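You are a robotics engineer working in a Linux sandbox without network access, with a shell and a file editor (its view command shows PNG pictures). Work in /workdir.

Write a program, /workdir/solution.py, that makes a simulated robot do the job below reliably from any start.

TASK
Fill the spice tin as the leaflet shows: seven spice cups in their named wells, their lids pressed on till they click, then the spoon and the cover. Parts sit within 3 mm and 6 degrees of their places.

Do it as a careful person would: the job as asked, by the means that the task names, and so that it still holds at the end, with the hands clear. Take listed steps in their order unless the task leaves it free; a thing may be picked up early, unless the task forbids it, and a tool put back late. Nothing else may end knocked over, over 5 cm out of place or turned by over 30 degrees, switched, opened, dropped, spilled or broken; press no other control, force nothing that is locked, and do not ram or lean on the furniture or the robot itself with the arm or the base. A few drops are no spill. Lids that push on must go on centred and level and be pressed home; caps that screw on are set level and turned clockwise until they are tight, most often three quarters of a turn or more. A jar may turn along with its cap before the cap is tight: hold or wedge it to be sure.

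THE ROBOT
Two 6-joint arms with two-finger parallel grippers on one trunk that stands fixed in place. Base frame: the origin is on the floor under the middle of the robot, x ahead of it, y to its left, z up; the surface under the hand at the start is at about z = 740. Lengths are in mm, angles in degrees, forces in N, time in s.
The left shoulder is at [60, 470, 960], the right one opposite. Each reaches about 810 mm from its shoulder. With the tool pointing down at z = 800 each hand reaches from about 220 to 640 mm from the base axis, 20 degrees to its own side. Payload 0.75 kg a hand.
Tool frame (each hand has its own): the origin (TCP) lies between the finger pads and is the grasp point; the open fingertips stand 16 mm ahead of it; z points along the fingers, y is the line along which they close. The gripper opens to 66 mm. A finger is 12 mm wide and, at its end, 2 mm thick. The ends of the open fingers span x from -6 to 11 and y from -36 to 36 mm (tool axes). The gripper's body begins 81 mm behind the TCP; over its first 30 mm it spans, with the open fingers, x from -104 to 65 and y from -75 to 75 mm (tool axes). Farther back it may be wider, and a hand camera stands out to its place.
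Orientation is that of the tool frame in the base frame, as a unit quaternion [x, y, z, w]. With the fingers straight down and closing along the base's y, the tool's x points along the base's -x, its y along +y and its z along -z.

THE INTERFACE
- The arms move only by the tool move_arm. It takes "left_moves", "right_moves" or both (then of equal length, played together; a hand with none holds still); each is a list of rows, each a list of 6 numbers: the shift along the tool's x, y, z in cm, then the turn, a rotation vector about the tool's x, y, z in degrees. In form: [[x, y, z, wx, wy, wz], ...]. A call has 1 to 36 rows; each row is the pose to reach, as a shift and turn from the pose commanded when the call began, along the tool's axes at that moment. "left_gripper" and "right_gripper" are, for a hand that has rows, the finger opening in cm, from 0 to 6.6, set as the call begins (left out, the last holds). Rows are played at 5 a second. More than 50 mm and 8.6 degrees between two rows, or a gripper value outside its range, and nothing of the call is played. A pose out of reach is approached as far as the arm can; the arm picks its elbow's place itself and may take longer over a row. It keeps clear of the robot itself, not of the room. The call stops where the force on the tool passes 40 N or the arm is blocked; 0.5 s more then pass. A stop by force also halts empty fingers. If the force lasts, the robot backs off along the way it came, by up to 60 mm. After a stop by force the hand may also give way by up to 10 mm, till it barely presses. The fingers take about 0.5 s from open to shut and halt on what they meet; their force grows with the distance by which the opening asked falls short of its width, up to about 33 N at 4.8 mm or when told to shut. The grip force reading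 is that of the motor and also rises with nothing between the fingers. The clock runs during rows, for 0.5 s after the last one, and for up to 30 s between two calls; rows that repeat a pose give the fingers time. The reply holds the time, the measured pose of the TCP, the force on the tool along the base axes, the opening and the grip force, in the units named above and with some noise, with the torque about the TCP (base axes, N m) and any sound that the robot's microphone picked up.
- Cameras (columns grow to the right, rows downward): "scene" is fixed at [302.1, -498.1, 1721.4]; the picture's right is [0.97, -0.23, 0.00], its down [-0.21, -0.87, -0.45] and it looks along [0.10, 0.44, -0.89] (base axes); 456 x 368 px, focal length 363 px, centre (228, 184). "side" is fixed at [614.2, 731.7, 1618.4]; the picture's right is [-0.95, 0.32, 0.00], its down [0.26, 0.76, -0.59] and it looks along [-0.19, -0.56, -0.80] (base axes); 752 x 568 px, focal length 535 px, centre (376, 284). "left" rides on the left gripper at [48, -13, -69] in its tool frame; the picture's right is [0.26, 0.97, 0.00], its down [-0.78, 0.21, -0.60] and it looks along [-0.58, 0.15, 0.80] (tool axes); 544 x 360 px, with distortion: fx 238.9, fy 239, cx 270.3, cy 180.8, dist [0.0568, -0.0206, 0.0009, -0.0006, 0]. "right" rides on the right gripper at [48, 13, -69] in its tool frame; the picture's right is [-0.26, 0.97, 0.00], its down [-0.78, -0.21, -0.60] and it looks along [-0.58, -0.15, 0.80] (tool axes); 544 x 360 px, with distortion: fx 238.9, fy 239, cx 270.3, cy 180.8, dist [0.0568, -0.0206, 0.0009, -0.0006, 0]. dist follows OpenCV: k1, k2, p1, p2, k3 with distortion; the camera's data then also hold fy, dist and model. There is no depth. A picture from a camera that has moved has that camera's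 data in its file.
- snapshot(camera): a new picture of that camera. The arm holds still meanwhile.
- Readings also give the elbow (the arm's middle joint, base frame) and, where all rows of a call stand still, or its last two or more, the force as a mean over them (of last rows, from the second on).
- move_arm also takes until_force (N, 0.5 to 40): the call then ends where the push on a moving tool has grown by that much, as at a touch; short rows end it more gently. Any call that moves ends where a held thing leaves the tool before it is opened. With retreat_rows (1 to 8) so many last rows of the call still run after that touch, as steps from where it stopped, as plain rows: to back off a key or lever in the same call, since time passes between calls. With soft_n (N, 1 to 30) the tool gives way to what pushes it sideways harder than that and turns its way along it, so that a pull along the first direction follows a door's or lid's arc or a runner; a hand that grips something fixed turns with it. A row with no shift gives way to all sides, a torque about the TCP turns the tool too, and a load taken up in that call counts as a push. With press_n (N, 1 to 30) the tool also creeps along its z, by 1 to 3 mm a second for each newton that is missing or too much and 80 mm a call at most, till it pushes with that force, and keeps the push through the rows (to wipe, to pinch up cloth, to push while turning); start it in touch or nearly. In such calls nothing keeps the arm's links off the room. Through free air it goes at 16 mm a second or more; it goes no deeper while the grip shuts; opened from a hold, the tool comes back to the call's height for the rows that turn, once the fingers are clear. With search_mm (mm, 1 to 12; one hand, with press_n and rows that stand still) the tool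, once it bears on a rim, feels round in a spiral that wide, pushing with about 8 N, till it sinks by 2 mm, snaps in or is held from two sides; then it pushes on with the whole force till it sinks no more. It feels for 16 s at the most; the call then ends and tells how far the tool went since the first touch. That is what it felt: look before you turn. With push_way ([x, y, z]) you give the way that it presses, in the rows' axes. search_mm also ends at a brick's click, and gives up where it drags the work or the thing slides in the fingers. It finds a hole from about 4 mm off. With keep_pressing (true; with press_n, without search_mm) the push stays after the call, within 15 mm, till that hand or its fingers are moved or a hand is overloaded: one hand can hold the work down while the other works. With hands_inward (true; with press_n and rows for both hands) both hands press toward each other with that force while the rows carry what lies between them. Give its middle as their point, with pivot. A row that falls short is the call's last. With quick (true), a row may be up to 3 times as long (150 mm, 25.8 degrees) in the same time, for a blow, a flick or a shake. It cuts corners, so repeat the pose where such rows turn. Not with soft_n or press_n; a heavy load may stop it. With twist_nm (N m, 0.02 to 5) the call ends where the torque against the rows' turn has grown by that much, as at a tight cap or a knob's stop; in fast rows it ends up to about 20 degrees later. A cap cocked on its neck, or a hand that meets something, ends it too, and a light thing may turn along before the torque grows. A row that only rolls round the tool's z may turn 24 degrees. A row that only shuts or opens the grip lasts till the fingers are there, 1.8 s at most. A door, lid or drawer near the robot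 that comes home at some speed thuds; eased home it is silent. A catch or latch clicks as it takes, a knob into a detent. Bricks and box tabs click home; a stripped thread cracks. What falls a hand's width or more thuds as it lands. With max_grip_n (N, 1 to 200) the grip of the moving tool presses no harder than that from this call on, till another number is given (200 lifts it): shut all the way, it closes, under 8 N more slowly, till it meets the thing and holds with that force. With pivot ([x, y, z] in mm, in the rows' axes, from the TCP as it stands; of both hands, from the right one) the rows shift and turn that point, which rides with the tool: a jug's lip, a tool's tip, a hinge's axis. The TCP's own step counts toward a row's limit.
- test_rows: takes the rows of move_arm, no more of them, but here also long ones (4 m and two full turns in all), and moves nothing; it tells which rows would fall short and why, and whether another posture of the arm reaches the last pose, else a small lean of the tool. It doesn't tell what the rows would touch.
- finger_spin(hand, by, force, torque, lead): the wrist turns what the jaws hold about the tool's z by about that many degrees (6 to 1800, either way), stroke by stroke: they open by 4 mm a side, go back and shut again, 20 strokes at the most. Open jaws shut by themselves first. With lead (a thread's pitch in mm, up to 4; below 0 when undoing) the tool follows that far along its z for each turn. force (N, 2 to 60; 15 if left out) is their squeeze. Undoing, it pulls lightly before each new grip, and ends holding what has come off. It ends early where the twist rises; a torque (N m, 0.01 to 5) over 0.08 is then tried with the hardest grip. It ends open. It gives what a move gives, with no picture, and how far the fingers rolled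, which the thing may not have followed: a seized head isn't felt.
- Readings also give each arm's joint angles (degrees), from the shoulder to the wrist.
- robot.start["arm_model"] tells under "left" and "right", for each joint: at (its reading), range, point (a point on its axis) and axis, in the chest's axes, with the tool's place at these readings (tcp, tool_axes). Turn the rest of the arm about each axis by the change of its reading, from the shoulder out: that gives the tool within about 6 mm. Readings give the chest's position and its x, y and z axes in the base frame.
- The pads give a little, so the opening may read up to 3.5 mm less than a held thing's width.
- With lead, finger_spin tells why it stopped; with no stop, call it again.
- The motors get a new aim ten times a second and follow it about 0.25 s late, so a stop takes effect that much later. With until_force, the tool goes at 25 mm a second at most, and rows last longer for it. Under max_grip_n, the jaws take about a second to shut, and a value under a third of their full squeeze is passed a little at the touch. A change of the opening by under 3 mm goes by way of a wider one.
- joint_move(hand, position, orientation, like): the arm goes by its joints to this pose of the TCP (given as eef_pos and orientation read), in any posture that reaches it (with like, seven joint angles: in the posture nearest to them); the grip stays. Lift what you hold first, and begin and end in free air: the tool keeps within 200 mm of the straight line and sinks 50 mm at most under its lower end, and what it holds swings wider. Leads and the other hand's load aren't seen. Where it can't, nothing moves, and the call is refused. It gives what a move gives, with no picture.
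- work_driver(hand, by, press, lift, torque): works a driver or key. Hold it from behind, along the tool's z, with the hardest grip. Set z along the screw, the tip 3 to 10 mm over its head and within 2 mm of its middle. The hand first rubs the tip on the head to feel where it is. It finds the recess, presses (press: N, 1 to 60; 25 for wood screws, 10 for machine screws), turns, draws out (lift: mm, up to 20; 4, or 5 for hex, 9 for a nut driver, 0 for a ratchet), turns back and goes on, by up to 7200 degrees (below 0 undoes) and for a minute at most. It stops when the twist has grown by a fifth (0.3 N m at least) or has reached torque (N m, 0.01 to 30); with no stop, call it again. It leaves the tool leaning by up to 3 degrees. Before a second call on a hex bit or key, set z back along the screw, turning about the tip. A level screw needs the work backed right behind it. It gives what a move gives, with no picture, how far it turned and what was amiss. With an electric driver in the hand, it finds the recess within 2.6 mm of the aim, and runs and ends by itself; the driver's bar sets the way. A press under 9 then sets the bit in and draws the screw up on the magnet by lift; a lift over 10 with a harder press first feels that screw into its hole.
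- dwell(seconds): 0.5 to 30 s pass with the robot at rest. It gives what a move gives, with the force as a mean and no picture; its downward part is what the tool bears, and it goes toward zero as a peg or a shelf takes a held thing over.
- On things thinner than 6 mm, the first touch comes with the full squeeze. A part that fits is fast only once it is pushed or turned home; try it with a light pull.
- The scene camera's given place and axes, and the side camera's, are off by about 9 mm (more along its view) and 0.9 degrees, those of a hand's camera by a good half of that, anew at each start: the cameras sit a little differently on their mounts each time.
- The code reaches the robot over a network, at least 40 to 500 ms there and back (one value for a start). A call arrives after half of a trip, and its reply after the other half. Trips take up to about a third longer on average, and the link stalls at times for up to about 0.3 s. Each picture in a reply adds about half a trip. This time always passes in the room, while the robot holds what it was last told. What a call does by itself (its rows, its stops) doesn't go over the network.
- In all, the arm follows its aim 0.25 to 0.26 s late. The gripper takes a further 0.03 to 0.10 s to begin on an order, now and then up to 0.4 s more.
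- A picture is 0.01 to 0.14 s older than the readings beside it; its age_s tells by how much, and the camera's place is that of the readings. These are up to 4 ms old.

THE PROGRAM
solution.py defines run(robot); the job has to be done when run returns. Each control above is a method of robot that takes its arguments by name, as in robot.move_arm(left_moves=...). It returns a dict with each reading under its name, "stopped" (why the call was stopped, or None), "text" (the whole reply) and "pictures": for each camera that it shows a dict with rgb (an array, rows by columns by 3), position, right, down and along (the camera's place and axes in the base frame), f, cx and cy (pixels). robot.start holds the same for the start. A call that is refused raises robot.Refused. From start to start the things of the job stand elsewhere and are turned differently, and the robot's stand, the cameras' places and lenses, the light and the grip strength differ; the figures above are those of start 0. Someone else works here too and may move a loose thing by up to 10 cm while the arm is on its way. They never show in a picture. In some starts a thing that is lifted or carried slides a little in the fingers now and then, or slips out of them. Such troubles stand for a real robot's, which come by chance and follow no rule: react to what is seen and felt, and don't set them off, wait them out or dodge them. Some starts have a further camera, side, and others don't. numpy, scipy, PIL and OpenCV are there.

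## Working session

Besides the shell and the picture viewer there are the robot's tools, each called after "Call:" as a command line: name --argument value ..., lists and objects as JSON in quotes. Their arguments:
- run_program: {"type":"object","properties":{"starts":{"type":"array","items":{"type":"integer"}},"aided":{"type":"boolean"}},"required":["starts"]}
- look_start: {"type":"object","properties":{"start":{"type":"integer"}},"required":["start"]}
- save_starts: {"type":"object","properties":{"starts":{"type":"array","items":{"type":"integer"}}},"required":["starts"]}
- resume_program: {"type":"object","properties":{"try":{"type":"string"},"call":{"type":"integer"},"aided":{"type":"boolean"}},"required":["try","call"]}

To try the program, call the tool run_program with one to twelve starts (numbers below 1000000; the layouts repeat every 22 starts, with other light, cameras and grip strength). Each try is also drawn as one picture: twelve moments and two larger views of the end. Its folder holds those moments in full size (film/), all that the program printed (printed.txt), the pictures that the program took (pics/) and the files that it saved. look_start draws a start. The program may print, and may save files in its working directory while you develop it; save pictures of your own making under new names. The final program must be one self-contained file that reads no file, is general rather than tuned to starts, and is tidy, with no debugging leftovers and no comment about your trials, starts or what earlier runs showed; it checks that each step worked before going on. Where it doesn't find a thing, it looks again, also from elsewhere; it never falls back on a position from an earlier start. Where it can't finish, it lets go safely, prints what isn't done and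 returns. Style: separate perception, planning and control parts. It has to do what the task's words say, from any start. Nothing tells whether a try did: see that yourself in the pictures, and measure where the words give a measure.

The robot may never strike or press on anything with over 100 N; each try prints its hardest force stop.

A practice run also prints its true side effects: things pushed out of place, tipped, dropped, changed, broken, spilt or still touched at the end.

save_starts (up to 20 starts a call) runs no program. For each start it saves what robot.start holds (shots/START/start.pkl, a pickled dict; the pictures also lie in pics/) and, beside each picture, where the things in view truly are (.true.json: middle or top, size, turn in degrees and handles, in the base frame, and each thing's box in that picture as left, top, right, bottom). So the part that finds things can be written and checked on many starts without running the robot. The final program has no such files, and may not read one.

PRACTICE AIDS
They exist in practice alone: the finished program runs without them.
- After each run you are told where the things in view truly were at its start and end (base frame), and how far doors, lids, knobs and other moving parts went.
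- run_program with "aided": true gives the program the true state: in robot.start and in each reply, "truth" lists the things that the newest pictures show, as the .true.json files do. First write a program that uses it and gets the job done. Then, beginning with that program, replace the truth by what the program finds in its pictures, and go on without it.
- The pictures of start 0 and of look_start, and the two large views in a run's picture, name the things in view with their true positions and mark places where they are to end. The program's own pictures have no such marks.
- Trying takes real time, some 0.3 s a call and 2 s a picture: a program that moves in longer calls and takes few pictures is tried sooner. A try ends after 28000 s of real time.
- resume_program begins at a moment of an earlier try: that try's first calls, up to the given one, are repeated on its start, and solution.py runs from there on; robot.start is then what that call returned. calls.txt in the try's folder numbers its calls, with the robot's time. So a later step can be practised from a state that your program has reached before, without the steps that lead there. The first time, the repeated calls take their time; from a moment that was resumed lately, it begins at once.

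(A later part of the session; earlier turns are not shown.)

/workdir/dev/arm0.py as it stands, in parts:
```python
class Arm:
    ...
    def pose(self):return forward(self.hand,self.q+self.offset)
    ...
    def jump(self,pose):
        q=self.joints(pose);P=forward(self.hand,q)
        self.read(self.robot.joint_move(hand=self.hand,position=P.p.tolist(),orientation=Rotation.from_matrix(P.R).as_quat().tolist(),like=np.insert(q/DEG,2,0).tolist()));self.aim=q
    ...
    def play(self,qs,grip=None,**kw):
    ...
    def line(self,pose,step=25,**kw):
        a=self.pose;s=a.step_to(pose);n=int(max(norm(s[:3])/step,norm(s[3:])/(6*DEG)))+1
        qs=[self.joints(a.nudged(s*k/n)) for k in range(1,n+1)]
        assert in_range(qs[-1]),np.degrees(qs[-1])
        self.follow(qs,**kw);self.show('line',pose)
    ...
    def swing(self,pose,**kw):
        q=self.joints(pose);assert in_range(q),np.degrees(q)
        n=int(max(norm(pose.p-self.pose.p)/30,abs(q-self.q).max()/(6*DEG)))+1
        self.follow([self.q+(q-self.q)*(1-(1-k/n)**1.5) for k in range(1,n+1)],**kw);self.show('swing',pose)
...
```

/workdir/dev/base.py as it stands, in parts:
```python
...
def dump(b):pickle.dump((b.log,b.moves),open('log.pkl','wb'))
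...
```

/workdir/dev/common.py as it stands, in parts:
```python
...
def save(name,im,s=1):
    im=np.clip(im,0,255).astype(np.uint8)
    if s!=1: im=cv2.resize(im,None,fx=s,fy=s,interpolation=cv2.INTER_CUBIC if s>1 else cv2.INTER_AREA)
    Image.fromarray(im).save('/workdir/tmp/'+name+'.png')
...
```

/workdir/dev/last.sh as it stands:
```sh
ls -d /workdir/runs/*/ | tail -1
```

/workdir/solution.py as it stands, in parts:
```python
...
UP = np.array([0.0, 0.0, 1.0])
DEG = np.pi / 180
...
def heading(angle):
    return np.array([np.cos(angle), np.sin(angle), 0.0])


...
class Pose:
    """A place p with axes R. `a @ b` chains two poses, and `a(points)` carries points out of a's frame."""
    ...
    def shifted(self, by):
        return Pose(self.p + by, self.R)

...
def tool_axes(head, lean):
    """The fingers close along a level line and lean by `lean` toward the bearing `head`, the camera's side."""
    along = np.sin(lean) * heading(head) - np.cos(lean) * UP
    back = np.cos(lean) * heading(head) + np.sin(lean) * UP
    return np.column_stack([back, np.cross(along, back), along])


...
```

View /workdir/tmp/a.png

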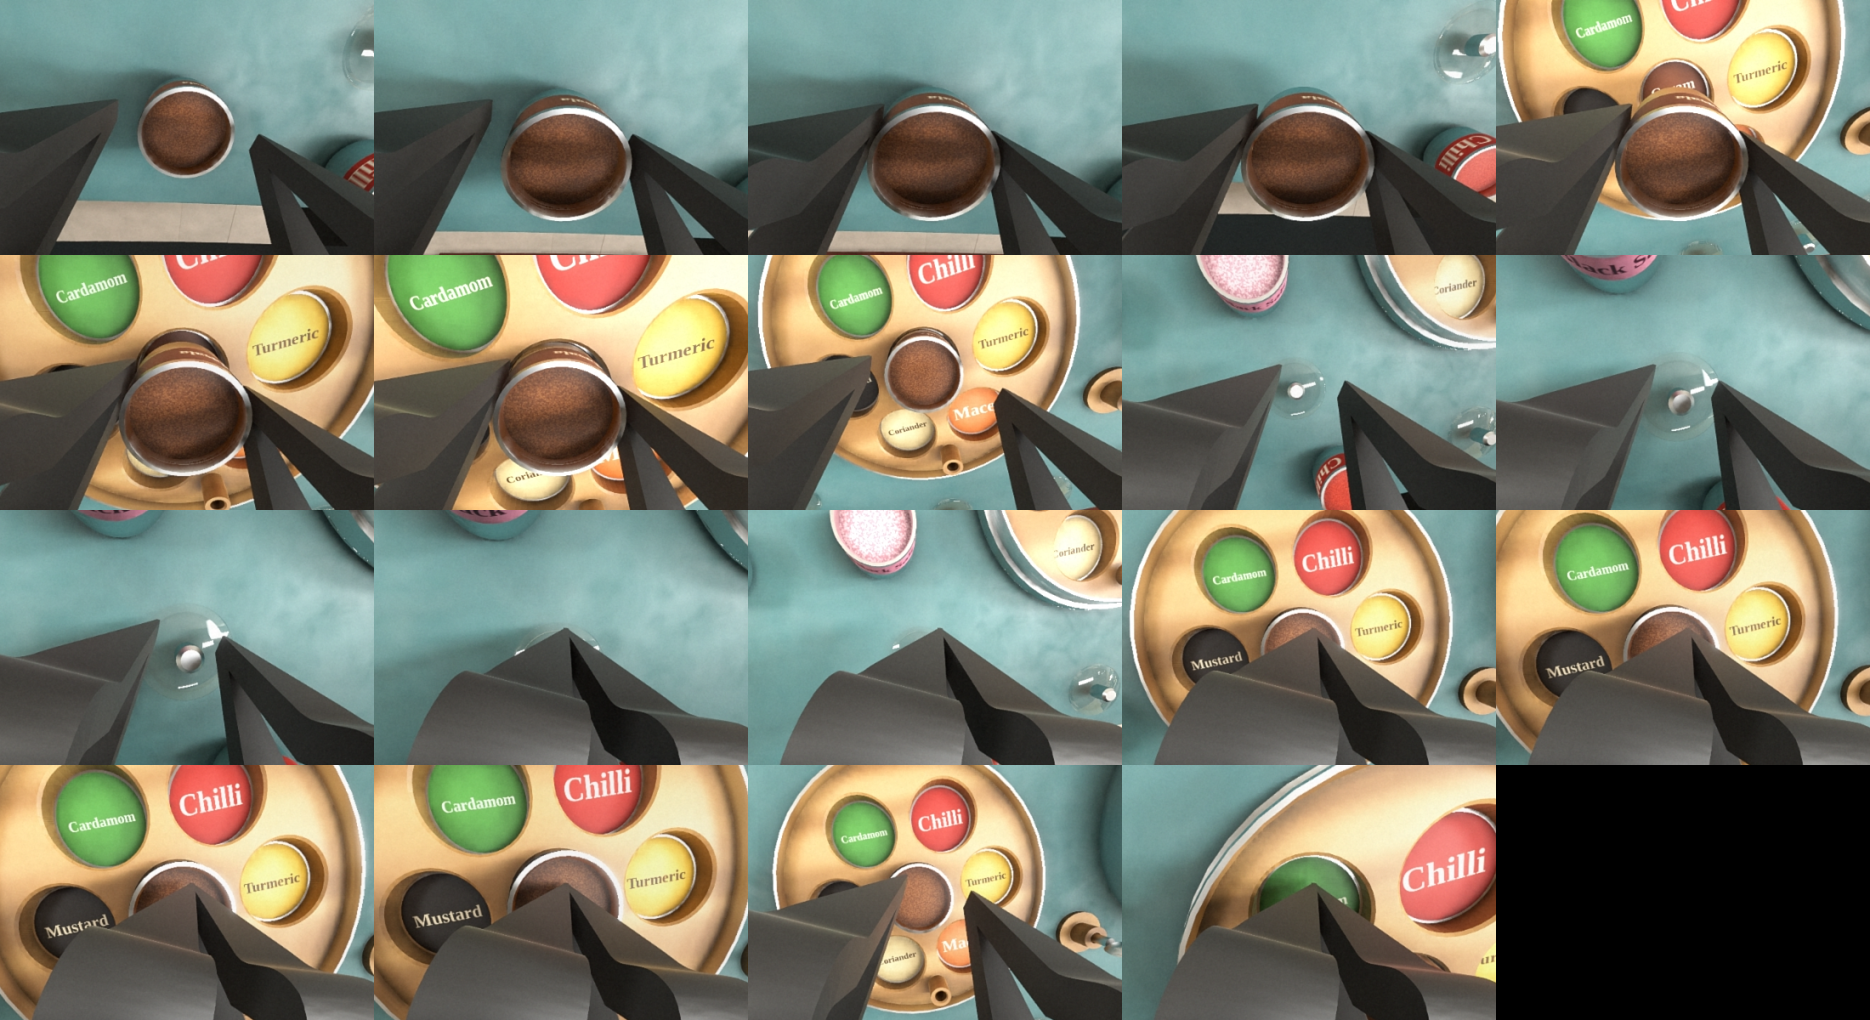

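```bash
cd /workdir; cat > dev/x.py <<'E'
def run(robot):
    L=Arm(robot,'left',[-1.44,0.17,-0.18,2.6,1.84,1.63]);Rr=Arm(robot,'right',[-0.73,-0.21,0.17,2.64,-0.61,2.19])
    Rr.jump(Pose([330,-470,1040],tool_axes(30*DEG,20*DEG)));L.jump(Pose([380,300,950],tool_axes(-5*DEG,25*DEG)))
    out=[]
    for P in (Pose([480,60,860],tool_axes(-20*DEG,20*DEG)),Pose([590,10,860],tool_axes(-20*DEG,35*DEG))):
      L.jump(P);a0=L.aim.copy()
      for j,st in ((0,.1),(1,.3),(2,.2),(3,.2),(4,.15)):
        for k in [1,2,3,4,5,6,5,4,3,2,1,0,-1,-2,-3,-4,-5,-6,-3,0]:
            L.play([a0+np.eye(6)[j]*k*st*DEG]);out.append((j,(L.aim-a0)/DEG,(L.q-a0)/DEG,np.array(L.reply['left_eef_pos'])))
    pickle.dump(out,open('stair.pkl','wb'))
    t=np.array([438,40,740.]);R=tool_axes(-10*DEG,15*DEG);w=t
    L.swing(Pose(w+UP*110,R),grip=0);L.line(Pose(w+UP*25,R),step=10)
    for d in (20,50,95):L.line(Pose(w+UP*25+heading(0)*d,R),step=5,learn=False)
    L.line(L.pose.shifted([-8,0,0]));L.line(L.pose.shifted(UP*100))
E
cat src/00* src/10* dev/arm0.py dev/x.py > solution.py
cat > dev/t.py <<'E'
from common import *
import sys
o=pickle.load(open(sys.argv[1]+'stair.pkl','rb'));im=np.full((6*150,len(o)*8,3),255,np.uint8)
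A=np.array([x[1] for x in o]);Q=np.array([x[2] for x in o])
for j in range(6):
    s=[100,30,45,55,70,70][j];y=j*150+75+(20 if j==1 else 0);cv2.line(im,(0,y),(2000,y),(200,200,200))
    for V,c in ((A,(0,0,255)),(Q,(255,0,0))):cv2.polylines(im,[np.column_stack([np.arange(len(o))*8,y-V[:,j]*s]).astype(np.int32)],0,c,1,16)
save('a',im)
E
```

```text
(no output)
```

Call:
run_program --starts '[7]' --aided true

```text
start 7: the program crashed; ended at 185 s after 208 calls; force stops 0; side effects: dabba tin is still touched; picture: runs/008_start7/film.png
truly, at the start (base frame, mm): spice tin middle [438.0, 40.0, 760.0], turned -90.0 degrees; garam masala cup middle [271.0, 349.0, 761.0], turned 134.0 degrees; turmeric cup middle [608.0, 425.0, 761.0], turned 95.0 degrees; chilli cup middle [234.0, 200.0, 761.0], turned -130.0 degrees; cardamom cup middle [418.0, 367.0, 761.0], turned -107.0 degrees; mustard cup middle [679.0, 322.0, 761.0], turned 26.0 degrees; coriander cup middle [546.0, 222.0, 761.0], turned -130.0 degrees; mace cup middle [471.0, 475.0, 761.0], turned -128.0 degrees; spice spoon middle [360.0, -118.0, 774.0], turned -85.0 degrees; tin cover middle [450.0, -260.0, 787.0], turned -90.0 degrees; cup lid middle [324.0, 226.0, 751.0], turned 170.0 degrees; cup lid middle [241.0, 61.0, 751.0], turned -77.0 degrees; cup lid middle [242.0, -58.0, 751.0], turned 41.0 degrees; cup lid middle [260.0, -140.0, 751.0], turned -90.0 degrees; cup lid middle [276.0, -276.0, 751.0], turned -92.0 degrees; cup lid middle [476.0, -460.0, 751.0], turned -119.0 degrees
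truly, at the end (base frame, mm): spice tin middle [518.0, -6.0, 760.0], turned -99.0 degrees; garam masala cup middle [271.0, 349.0, 761.0], turned 134.0 degrees; turmeric cup middle [608.0, 425.0, 761.0], turned 95.0 degrees; chilli cup middle [234.0, 200.0, 761.0], turned -130.0 degrees; cardamom cup middle [418.0, 367.0, 761.0], turned -107.0 degrees; mustard cup middle [679.0, 322.0, 761.0], turned 26.0 degrees; coriander cup middle [546.0, 222.0, 761.0], turned -130.0 degrees; mace cup middle [471.0, 475.0, 761.0], turned -128.0 degrees; spice spoon middle [360.0, -118.0, 774.0], turned -85.0 degrees; tin cover middle [450.0, -260.0, 787.0], turned -90.0 degrees; cup lid middle [324.0, 226.0, 751.0], turned 170.0 degrees; cup lid middle [241.0, 61.0, 751.0], turned -77.0 degrees; cup lid middle [242.0, -58.0, 751.0], turned 41.0 degrees; cup lid middle [260.0, -140.0, 751.0], turned -90.0 degrees; cup lid middle [276.0, -276.0, 751.0], turned -92.0 degrees; cup lid middle [476.0, -460.0, 751.0], turned -119.0 degrees
swing left [438.  40. 850.] err [-0.3 -0.5 -0.8] dq [ 0.07  0.2  -0.21 -0.03  0.17  0.09] F [  8.1 -10.2  -2.8] w 0.0
line left [438.  40. 765.] err [0.1 0.6 0.3] dq [-0.02 -0.07  0.1  -0.12  0.03 -0.07] F [ 1.3 -1.   2.4] w 0.0
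line left [458.  40. 765.] err [-5.5 -2.1 -1.1] dq [ 0.5  -0.15  0.48  0.18 -0.03 -0.11] F [-10.   10.4   3. ] w 0.0
line left [488.  40. 765.] err [-9.2 -4.2 -2.8] dq [ 0.84 -0.12  0.7   0.29 -0.01  0.02] F [-13.   11.4   1.8] w 0.0
Traceback (most recent call last):
  File "solution.py", line 222, in run
    for d in (20,50,95):L.line(Pose(w+UP*25+heading(0)*d,R),step=5,learn=False)
                        ~~~~~~^^^^^^^^^^^^^^^^^^^^^^^^^^^^^^^^^^^^^^^^^^^^^^^^^
  File "solution.py", line 188, in line
    assert in_range(qs[-1]),np.degrees(qs[-1])
           ~~~~~~~~^^^^^^^^
AssertionError: [  46.36770818   68.65744249   31.90011123  -11.84129492   65.48968465
 -144.0406346 ]
```

```bash
cd /workdir/dev; python3 t.py $(sh last.sh)
```

```text
(no output)
```

View /workdir/tmp/a.png

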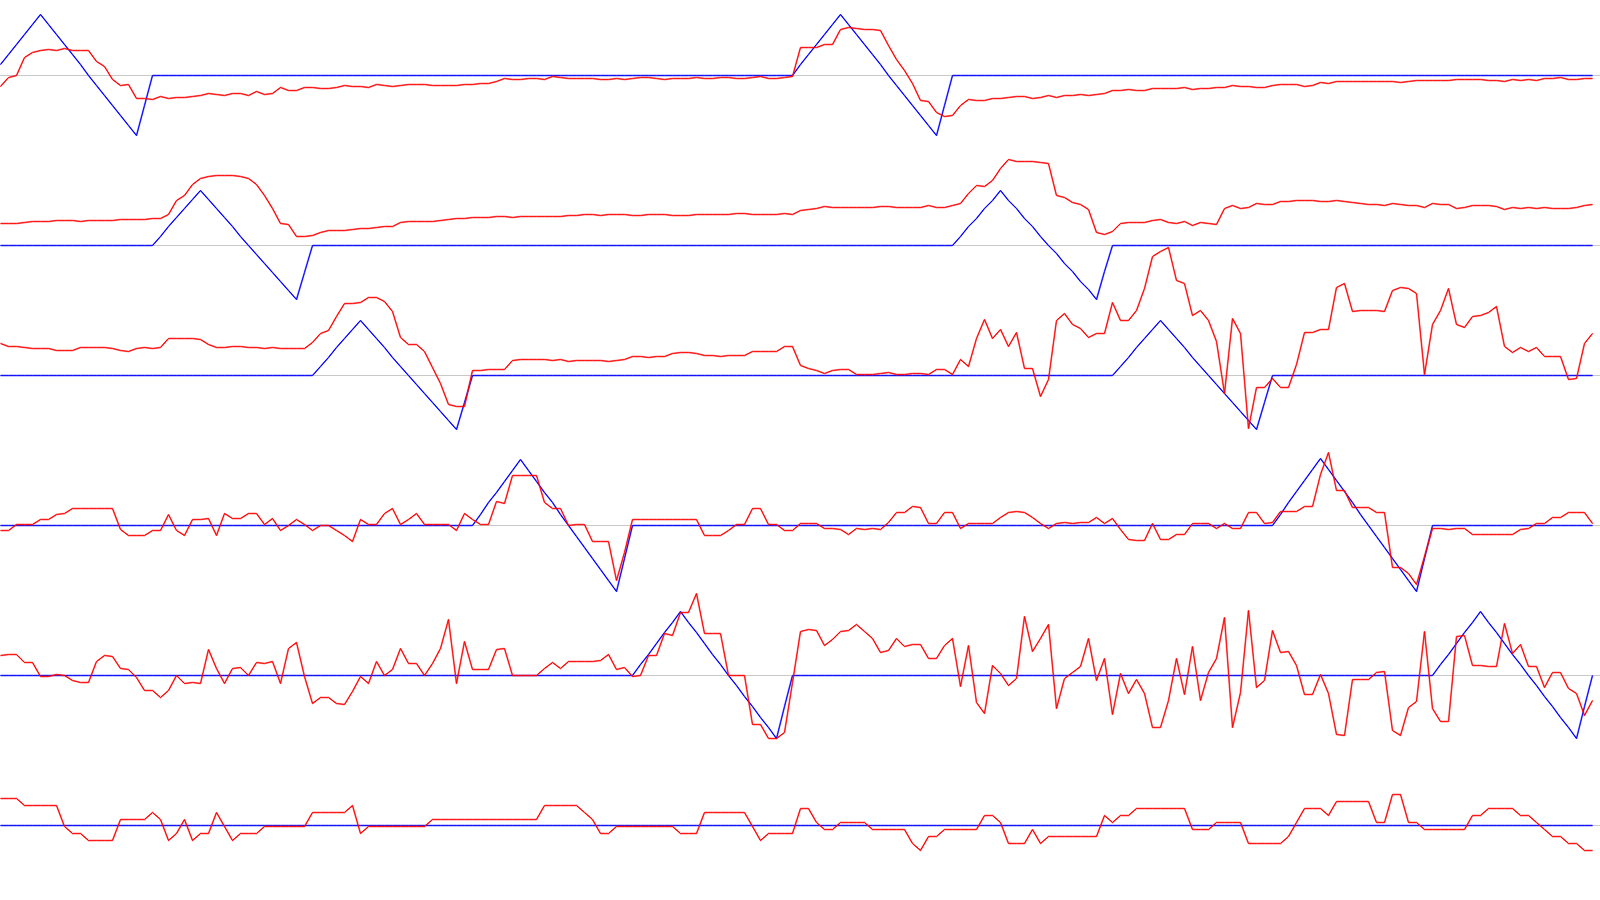

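```bash
cd /workdir && ls && cat src/00_head.py src/10_kin.py
```

```text
dev
pics
runs
shots
solution.py
src
start0
tmp
"""Fills the spice tin as its leaflet shows: seven cups, their lids, the spoon, the cover.

Lengths are in mm and angles in radians, unless a name says otherwise. Heights of things are counted from the table.
"""
import itertools

import cv2
import numpy as np
from scipy.ndimage import gaussian_filter1d, maximum_filter
from scipy.optimize import linear_sum_assignment
from scipy.spatial.transform import Rotation


# ======================================================================================================================
# Geometry and the arm's kinematics
# ======================================================================================================================

HANDS = ("left", "right")
SIDE = {"left": 1.0, "right": -1.0}
UP = np.array([0.0, 0.0, 1.0])
DEG = np.pi / 180
TABLE = 740.0

UPPER_ARM, UPPER_ARM_BEND, FOREARM, HAND_LENGTH = 305.84, 11.22 * DEG, 300.0, 199.75
JOINT_LOW = np.array([-120, -70, 24, -150, 6, -171]) * DEG
JOINT_HIGH = np.array([120, 68, 168, 150, 122, 171]) * DEG
STIFFNESS = np.array([43.0, 265.0, 227.0, 10.4, 37.0, 10.4]) * 1000      # N mm per radian


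def rot_y(a):
    c, s = np.cos(a), np.sin(a)
    return np.array([[c, 0, s], [0, 1, 0], [-s, 0, c]])


def rot_z(a):
    c, s = np.cos(a), np.sin(a)
    return np.array([[c, -s, 0], [s, c, 0], [0, 0, 1]])


def rot(vector):
    return cv2.Rodrigues(np.asarray(vector, float))[0]


def rot_vector(matrix):
    return Rotation.from_matrix(matrix).as_rotvec()


def wrap(angle, period=2 * np.pi):
    return (angle + period / 2) % period - period / 2


def norm(v):
    return np.linalg.norm(v, axis=-1)


def unit(v):
    return v / np.maximum(norm(v), 1e-9)[..., None]


def bearing(v):
    return np.arctan2(v[1], v[0])


def heading(angle):
    return np.array([np.cos(angle), np.sin(angle), 0.0])


def ring(count):
    """Level unit vectors, evenly spread round a circle."""
    a = (np.arange(count) + 0.3) * 2 * np.pi / count
    return np.column_stack([np.cos(a), np.sin(a), np.zeros(count)])


def at_height(point, height):
    return np.array([point[0], point[1], TABLE + height])


class Pose:
    """A place p with axes R. `a @ b` chains two poses, and `a(points)` carries points out of a's frame."""

    def __init__(self, p=(0, 0, 0), R=np.eye(3)):
        self.p, self.R = np.asarray(p, float), R

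    def __matmul__(self, other):
        return Pose(self.p + self.R @ other.p, self.R @ other.R)

    def __call__(self, points):
        return np.asarray(points, float) @ self.R.T + self.p

    def inverse(self):
        return Pose(-self.R.T @ self.p, self.R.T)

    def shifted(self, by):
        return Pose(self.p + by, self.R)

    def nudged(self, x):
        """The pose after a shift x[:3] and a turn x[3:], both in its own axes."""
        return self @ Pose(x[:3], rot(x[3:]))

    def step_to(self, other):
        """The nudge that leads to the other pose."""
        return np.r_[self.R.T @ (other.p - self.p), rot_vector(self.R.T @ other.R)]


def shoulder(hand):
    return np.array([60.0, 470.0 * SIDE[hand], 960.0])


def tool_axes(head, lean):
    """The fingers close along a level line and lean by `lean` toward the bearing `head`, the camera's side."""
    along = np.sin(lean) * heading(head) - np.cos(lean) * UP
    back = np.cos(lean) * heading(head) + np.sin(lean) * UP
    return np.column_stack([back, np.cross(along, back), along])


def forward(hand, q):
    sign = -SIDE[hand]
    waist = rot_z(sign * q[0])
    forearm = waist @ rot_y(q[1] + q[2])
    tool = forearm @ rot_z(sign * q[3]) @ rot_y(q[4]) @ rot_z(sign * q[5])
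    elbow = shoulder(hand) + waist @ rot_y(q[1] + UPPER_ARM_BEND)[:, 2] * UPPER_ARM
    return Pose(elbow + forearm[:, 2] * FOREARM + tool[:, 2] * HAND_LENGTH, tool)


def inverse(hand, pose):
    """The elbow-up joint angles for a tool pose. Beyond the reach the elbow comes out straight, below its limit."""
    sign = -SIDE[hand]
    wrist = pose.p - pose.R[:, 2] * HAND_LENGTH - shoulder(hand)
    cos_bend = np.clip((wrist @ wrist - UPPER_ARM ** 2 - FOREARM ** 2) / (2 * UPPER_ARM * FOREARM), -1, 1)
    bend = np.arccos(cos_bend)
    lift = np.arctan2(norm(wrist[:2]), wrist[2]) - np.arctan2(FOREARM * np.sin(bend), UPPER_ARM + FOREARM * cos_bend)
    m = (rot_z(bearing(wrist)) @ rot_y(lift + bend)).T @ pose.R
    return np.array([sign * bearing(wrist), lift - UPPER_ARM_BEND, bend + UPPER_ARM_BEND,
                     sign * np.arctan2(m[1, 2], m[0, 2]), np.arccos(np.clip(m[2, 2], -1, 1)),
                     sign * np.arctan2(m[2, 1], -m[2, 0])])


def in_range(q):
    return bool(np.all(q > JOINT_LOW) and np.all(q < JOINT_HIGH))


def jacobian(hand, q, point=(0, 0, 0)):
    """How a point that rides with the tool moves with each joint."""
    here = forward(hand, q)(point)
    return np.column_stack([(forward(hand, q + e * 1e-5)(point) - here) / 1e-5 for e in np.eye(6)])
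```

```bash
cd /workdir && cat dev/arm0.py && cat dev/x.py && cat dev/common.py && cat dev/last.sh
```

```text
class Arm:
    def __init__(self, robot, hand, offset):
        self.robot,self.hand,self.offset=robot,hand,np.radians(offset)
        self.read(robot.start);self.bias=np.zeros((2,6));self.way=np.ones(6);self.aim=None
    def read(self,r):
        self.reply=r;h=self.hand;q=np.radians(np.delete(r[h+'_joint angles'],2));J=jacobian(h,q)
        self.q=q+np.linalg.solve(J.T@J/.15**2+np.eye(6)/(.03*DEG)**2,J.T@(r[h+'_eef_pos']-forward(h,q).p)/.15**2)
        self.width=r[h+'_gripper_width'];self.F=np.array(r[h+'_contact_force'])
        x=r['text'].split('chest axes')[1].split('\n')[1:]
        if x:print('   >>',x,[k for k in r if not k.startswith(('left','right'))])
    @property
    def pose(self):return forward(self.hand,self.q+self.offset)
    def joints(self,pose):return inverse(self.hand,pose)-self.offset
    def jump(self,pose):
        q=self.joints(pose);P=forward(self.hand,q)
        self.read(self.robot.joint_move(hand=self.hand,position=P.p.tolist(),orientation=Rotation.from_matrix(P.R).as_quat().tolist(),like=np.insert(q/DEG,2,0).tolist()));self.aim=q
    def give(self,q):
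        lv=(2*UPPER_ARM*np.sin(q[1]+UPPER_ARM_BEND)+1.2*FOREARM*np.sin(q[1]+q[2])+77*np.sin(q[1]+q[2]+q[4]))/1000
        return np.array([0,.25+1.15*lv,.55,0,.1,0])*DEG,np.array([.22,.22+.65*lv,.45,.16,.15,.3])*DEG
    def play(self,qs,grip=None,**kw):
        h=self.hand;P=[];a=self.aim
        for q in qs:
            s=forward(h,a).step_to(forward(h,q));n=int(max(norm(s[:3])/44,norm(s[3:])/(7.5*DEG)))+1
            P+=[a+(q-a)*k/n for k in range(1,n+1)];a=q
        while P:
            C,P=P[:20],P[20:];o=forward(h,self.aim)
            a={h+'_moves':[(o.step_to(forward(h,q))*([.1]*3+[1/DEG]*3)).tolist() for q in C]}
            if grip is not None:a[h+'_gripper']=grip/10
            self.read(self.robot.move_arm(**a,**kw));self.aim=C[-1]
            if self.reply['stopped']:raise RuntimeError(self.reply['stopped'])
    def follow(self,qs,learn=True,**kw):
        eps=np.array([.03,.05,.1,.12,.12,.3])*DEG;at=self.q.copy();aim=self.aim.copy();out=[];moved=np.zeros(6,bool)
        for q in qs:
            go=(abs(q-at)>eps)|(moved&((q-at)*self.way>0));self.way=np.where(go,np.sign(q-at),self.way);at=np.where(go,q,at);moved|=go
            sag,d=self.give(q);aim=np.where(go,q-sag+d*self.way-self.bias[(self.way>0)*1,range(6)],aim);out.append(aim)
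        self.play(out,**kw)
        if learn:
            e=np.where(moved,self.q-at,0);i=(self.way>0)*1;self.bias[i,range(6)]+=e*.9;self.bias[1-i,range(6)]+=e*.3
    def line(self,pose,step=25,**kw):
        a=self.pose;s=a.step_to(pose);n=int(max(norm(s[:3])/step,norm(s[3:])/(6*DEG)))+1
        qs=[self.joints(a.nudged(s*k/n)) for k in range(1,n+1)]
        assert in_range(qs[-1]),np.degrees(qs[-1])
        self.follow(qs,**kw);self.show('line',pose)
    def show(self,t,pose):print(t,self.hand,pose.p.round(),'err',(self.pose.p-pose.p).round(1),'dq',np.degrees(self.q-self.joints(pose)).round(2),'F',self.F,'w',self.width)
    def swing(self,pose,**kw):
        q=self.joints(pose);assert in_range(q),np.degrees(q)
        n=int(max(norm(pose.p-self.pose.p)/30,abs(q-self.q).max()/(6*DEG)))+1
        self.follow([self.q+(q-self.q)*(1-(1-k/n)**1.5) for k in range(1,n+1)],**kw);self.show('swing',pose)
    def settle(self,pose,tol=.5):
        for i in range(6):
            e=self.pose.p-pose.p
            if norm(e[:2])<tol and abs(e[2])<2.5*tol:break
            self.line(pose)
    def grip(self,w,**kw):self.play([self.aim]*2,grip=w,**kw);print('grip',w,self.width,self.reply[self.hand+'_gripper_force'],self.pose.p.round(1))
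    def push(self,F,point=(0,0,0),n=3):
        d=jacobian(self.hand,self.q+self.offset,point).T@np.array(F,float)/STIFFNESS;self.play([self.aim+d*k/n for k in range(1,n+1)]);print('push',F,self.pose.p.round(1),self.F,self.width)
import pickle
LOG=[]
def snap(a,tag='',cam=None,names=()):
    c=cam or a.hand;r=a.robot.snapshot(camera=c);LOG.append(dict(cam=c,tag=tag,pic=r['pictures'][c],read=a.reply,truth=r.get('truth'),pose=(a.pose.p,a.pose.R)));pickle.dump(LOG,open('log.pkl','wb'))
    for t in r.get('truth',[]):
        if norm((np.array(t['centre'])-a.pose.p)[:2])<30 or t['name'] in names:print('  truth',t['name'],t['centre'],t['yaw'],t['tilt'],t['foot_top_z'])
    return r
def run(robot):
    L=Arm(robot,'left',[-1.44,0.17,-0.18,2.6,1.84,1.63]);Rr=Arm(robot,'right',[-0.73,-0.21,0.17,2.64,-0.61,2.19])
    Rr.jump(Pose([330,-470,1040],tool_axes(30*DEG,20*DEG)));L.jump(Pose([380,300,950],tool_axes(-5*DEG,25*DEG)))
    out=[]
    for P in (Pose([480,60,860],tool_axes(-20*DEG,20*DEG)),Pose([590,10,860],tool_axes(-20*DEG,35*DEG))):
      L.jump(P);a0=L.aim.copy()
      for j,st in ((0,.1),(1,.3),(2,.2),(3,.2),(4,.15)):
        for k in [1,2,3,4,5,6,5,4,3,2,1,0,-1,-2,-3,-4,-5,-6,-3,0]:
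            L.play([a0+np.eye(6)[j]*k*st*DEG]);out.append((j,(L.aim-a0)/DEG,(L.q-a0)/DEG,np.array(L.reply['left_eef_pos'])))
    pickle.dump(out,open('stair.pkl','wb'))
    t=np.array([438,40,740.]);R=tool_axes(-10*DEG,15*DEG);w=t
    L.swing(Pose(w+UP*110,R),grip=0);L.line(Pose(w+UP*25,R),step=10)
    for d in (20,50,95):L.line(Pose(w+UP*25+heading(0)*d,R),step=5,learn=False)
    L.line(L.pose.shifted([-8,0,0]));L.line(L.pose.shifted(UP*100))
import pickle,json,glob,os,numpy as np,cv2
from PIL import Image
def start(n): return pickle.load(open(f'/workdir/shots/{n}/start.pkl','rb'))
def truth(n):
    out=[]
    for f in glob.glob(f'/workdir/shots/{n}/pics/*.true.json'):
        for t in json.load(open(f))['things']:
            if not any(t['name']==o['name'] and t.get('centre')==o.get('centre') for o in out): out.append(t)
    return out
def save(name,im,s=1):
    im=np.clip(im,0,255).astype(np.uint8)
    if s!=1: im=cv2.resize(im,None,fx=s,fy=s,interpolation=cv2.INTER_CUBIC if s>1 else cv2.INTER_AREA)
    Image.fromarray(im).save('/workdir/tmp/'+name+'.png')
def grid(ims,c):
    h=max(i.shape[0] for i in ims);w=max(i.shape[1] for i in ims)
    r=(len(ims)+c-1)//c
    o=np.zeros((r*h,c*w,3),np.uint8)
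    for k,i in enumerate(ims):
        if i.ndim==2: i=np.dstack([i]*3)
        o[k//c*h:k//c*h+i.shape[0],k%c*w:k%c*w+i.shape[1]]=np.clip(i,0,255)
    return o
def proj(p,P):
    P=np.asarray(P,float)-p['position']
    x=P@p['right'];y=P@p['down'];z=P@p['along']
    x=x/z;y=y/z
    if 'dist' in p:
        k1,k2,p1,p2,k3=p['dist'];r=x*x+y*y;g=1+k1*r+k2*r*r+k3*r**3
        x,y=x*g+2*p1*x*y+p2*(r+2*x*x),y*g+p1*(r+2*y*y)+2*p2*x*y
    return np.stack([p['f']*x+p['cx'],p.get('fy',p['f'])*y+p['cy']],-1)
def top(p,c,half,z,res=1.):
    a=np.arange(-half,half,res)
    Y,X=np.meshgrid(c[1]-a,c[0]-a)
    uv=proj(p,np.dstack([X,Y,np.full_like(X,z)])).astype(np.float32)
    return cv2.remap(p['rgb'],uv[...,0],uv[...,1],cv2.INTER_CUBIC)
ls -d /workdir/runs/*/ | tail -1
```

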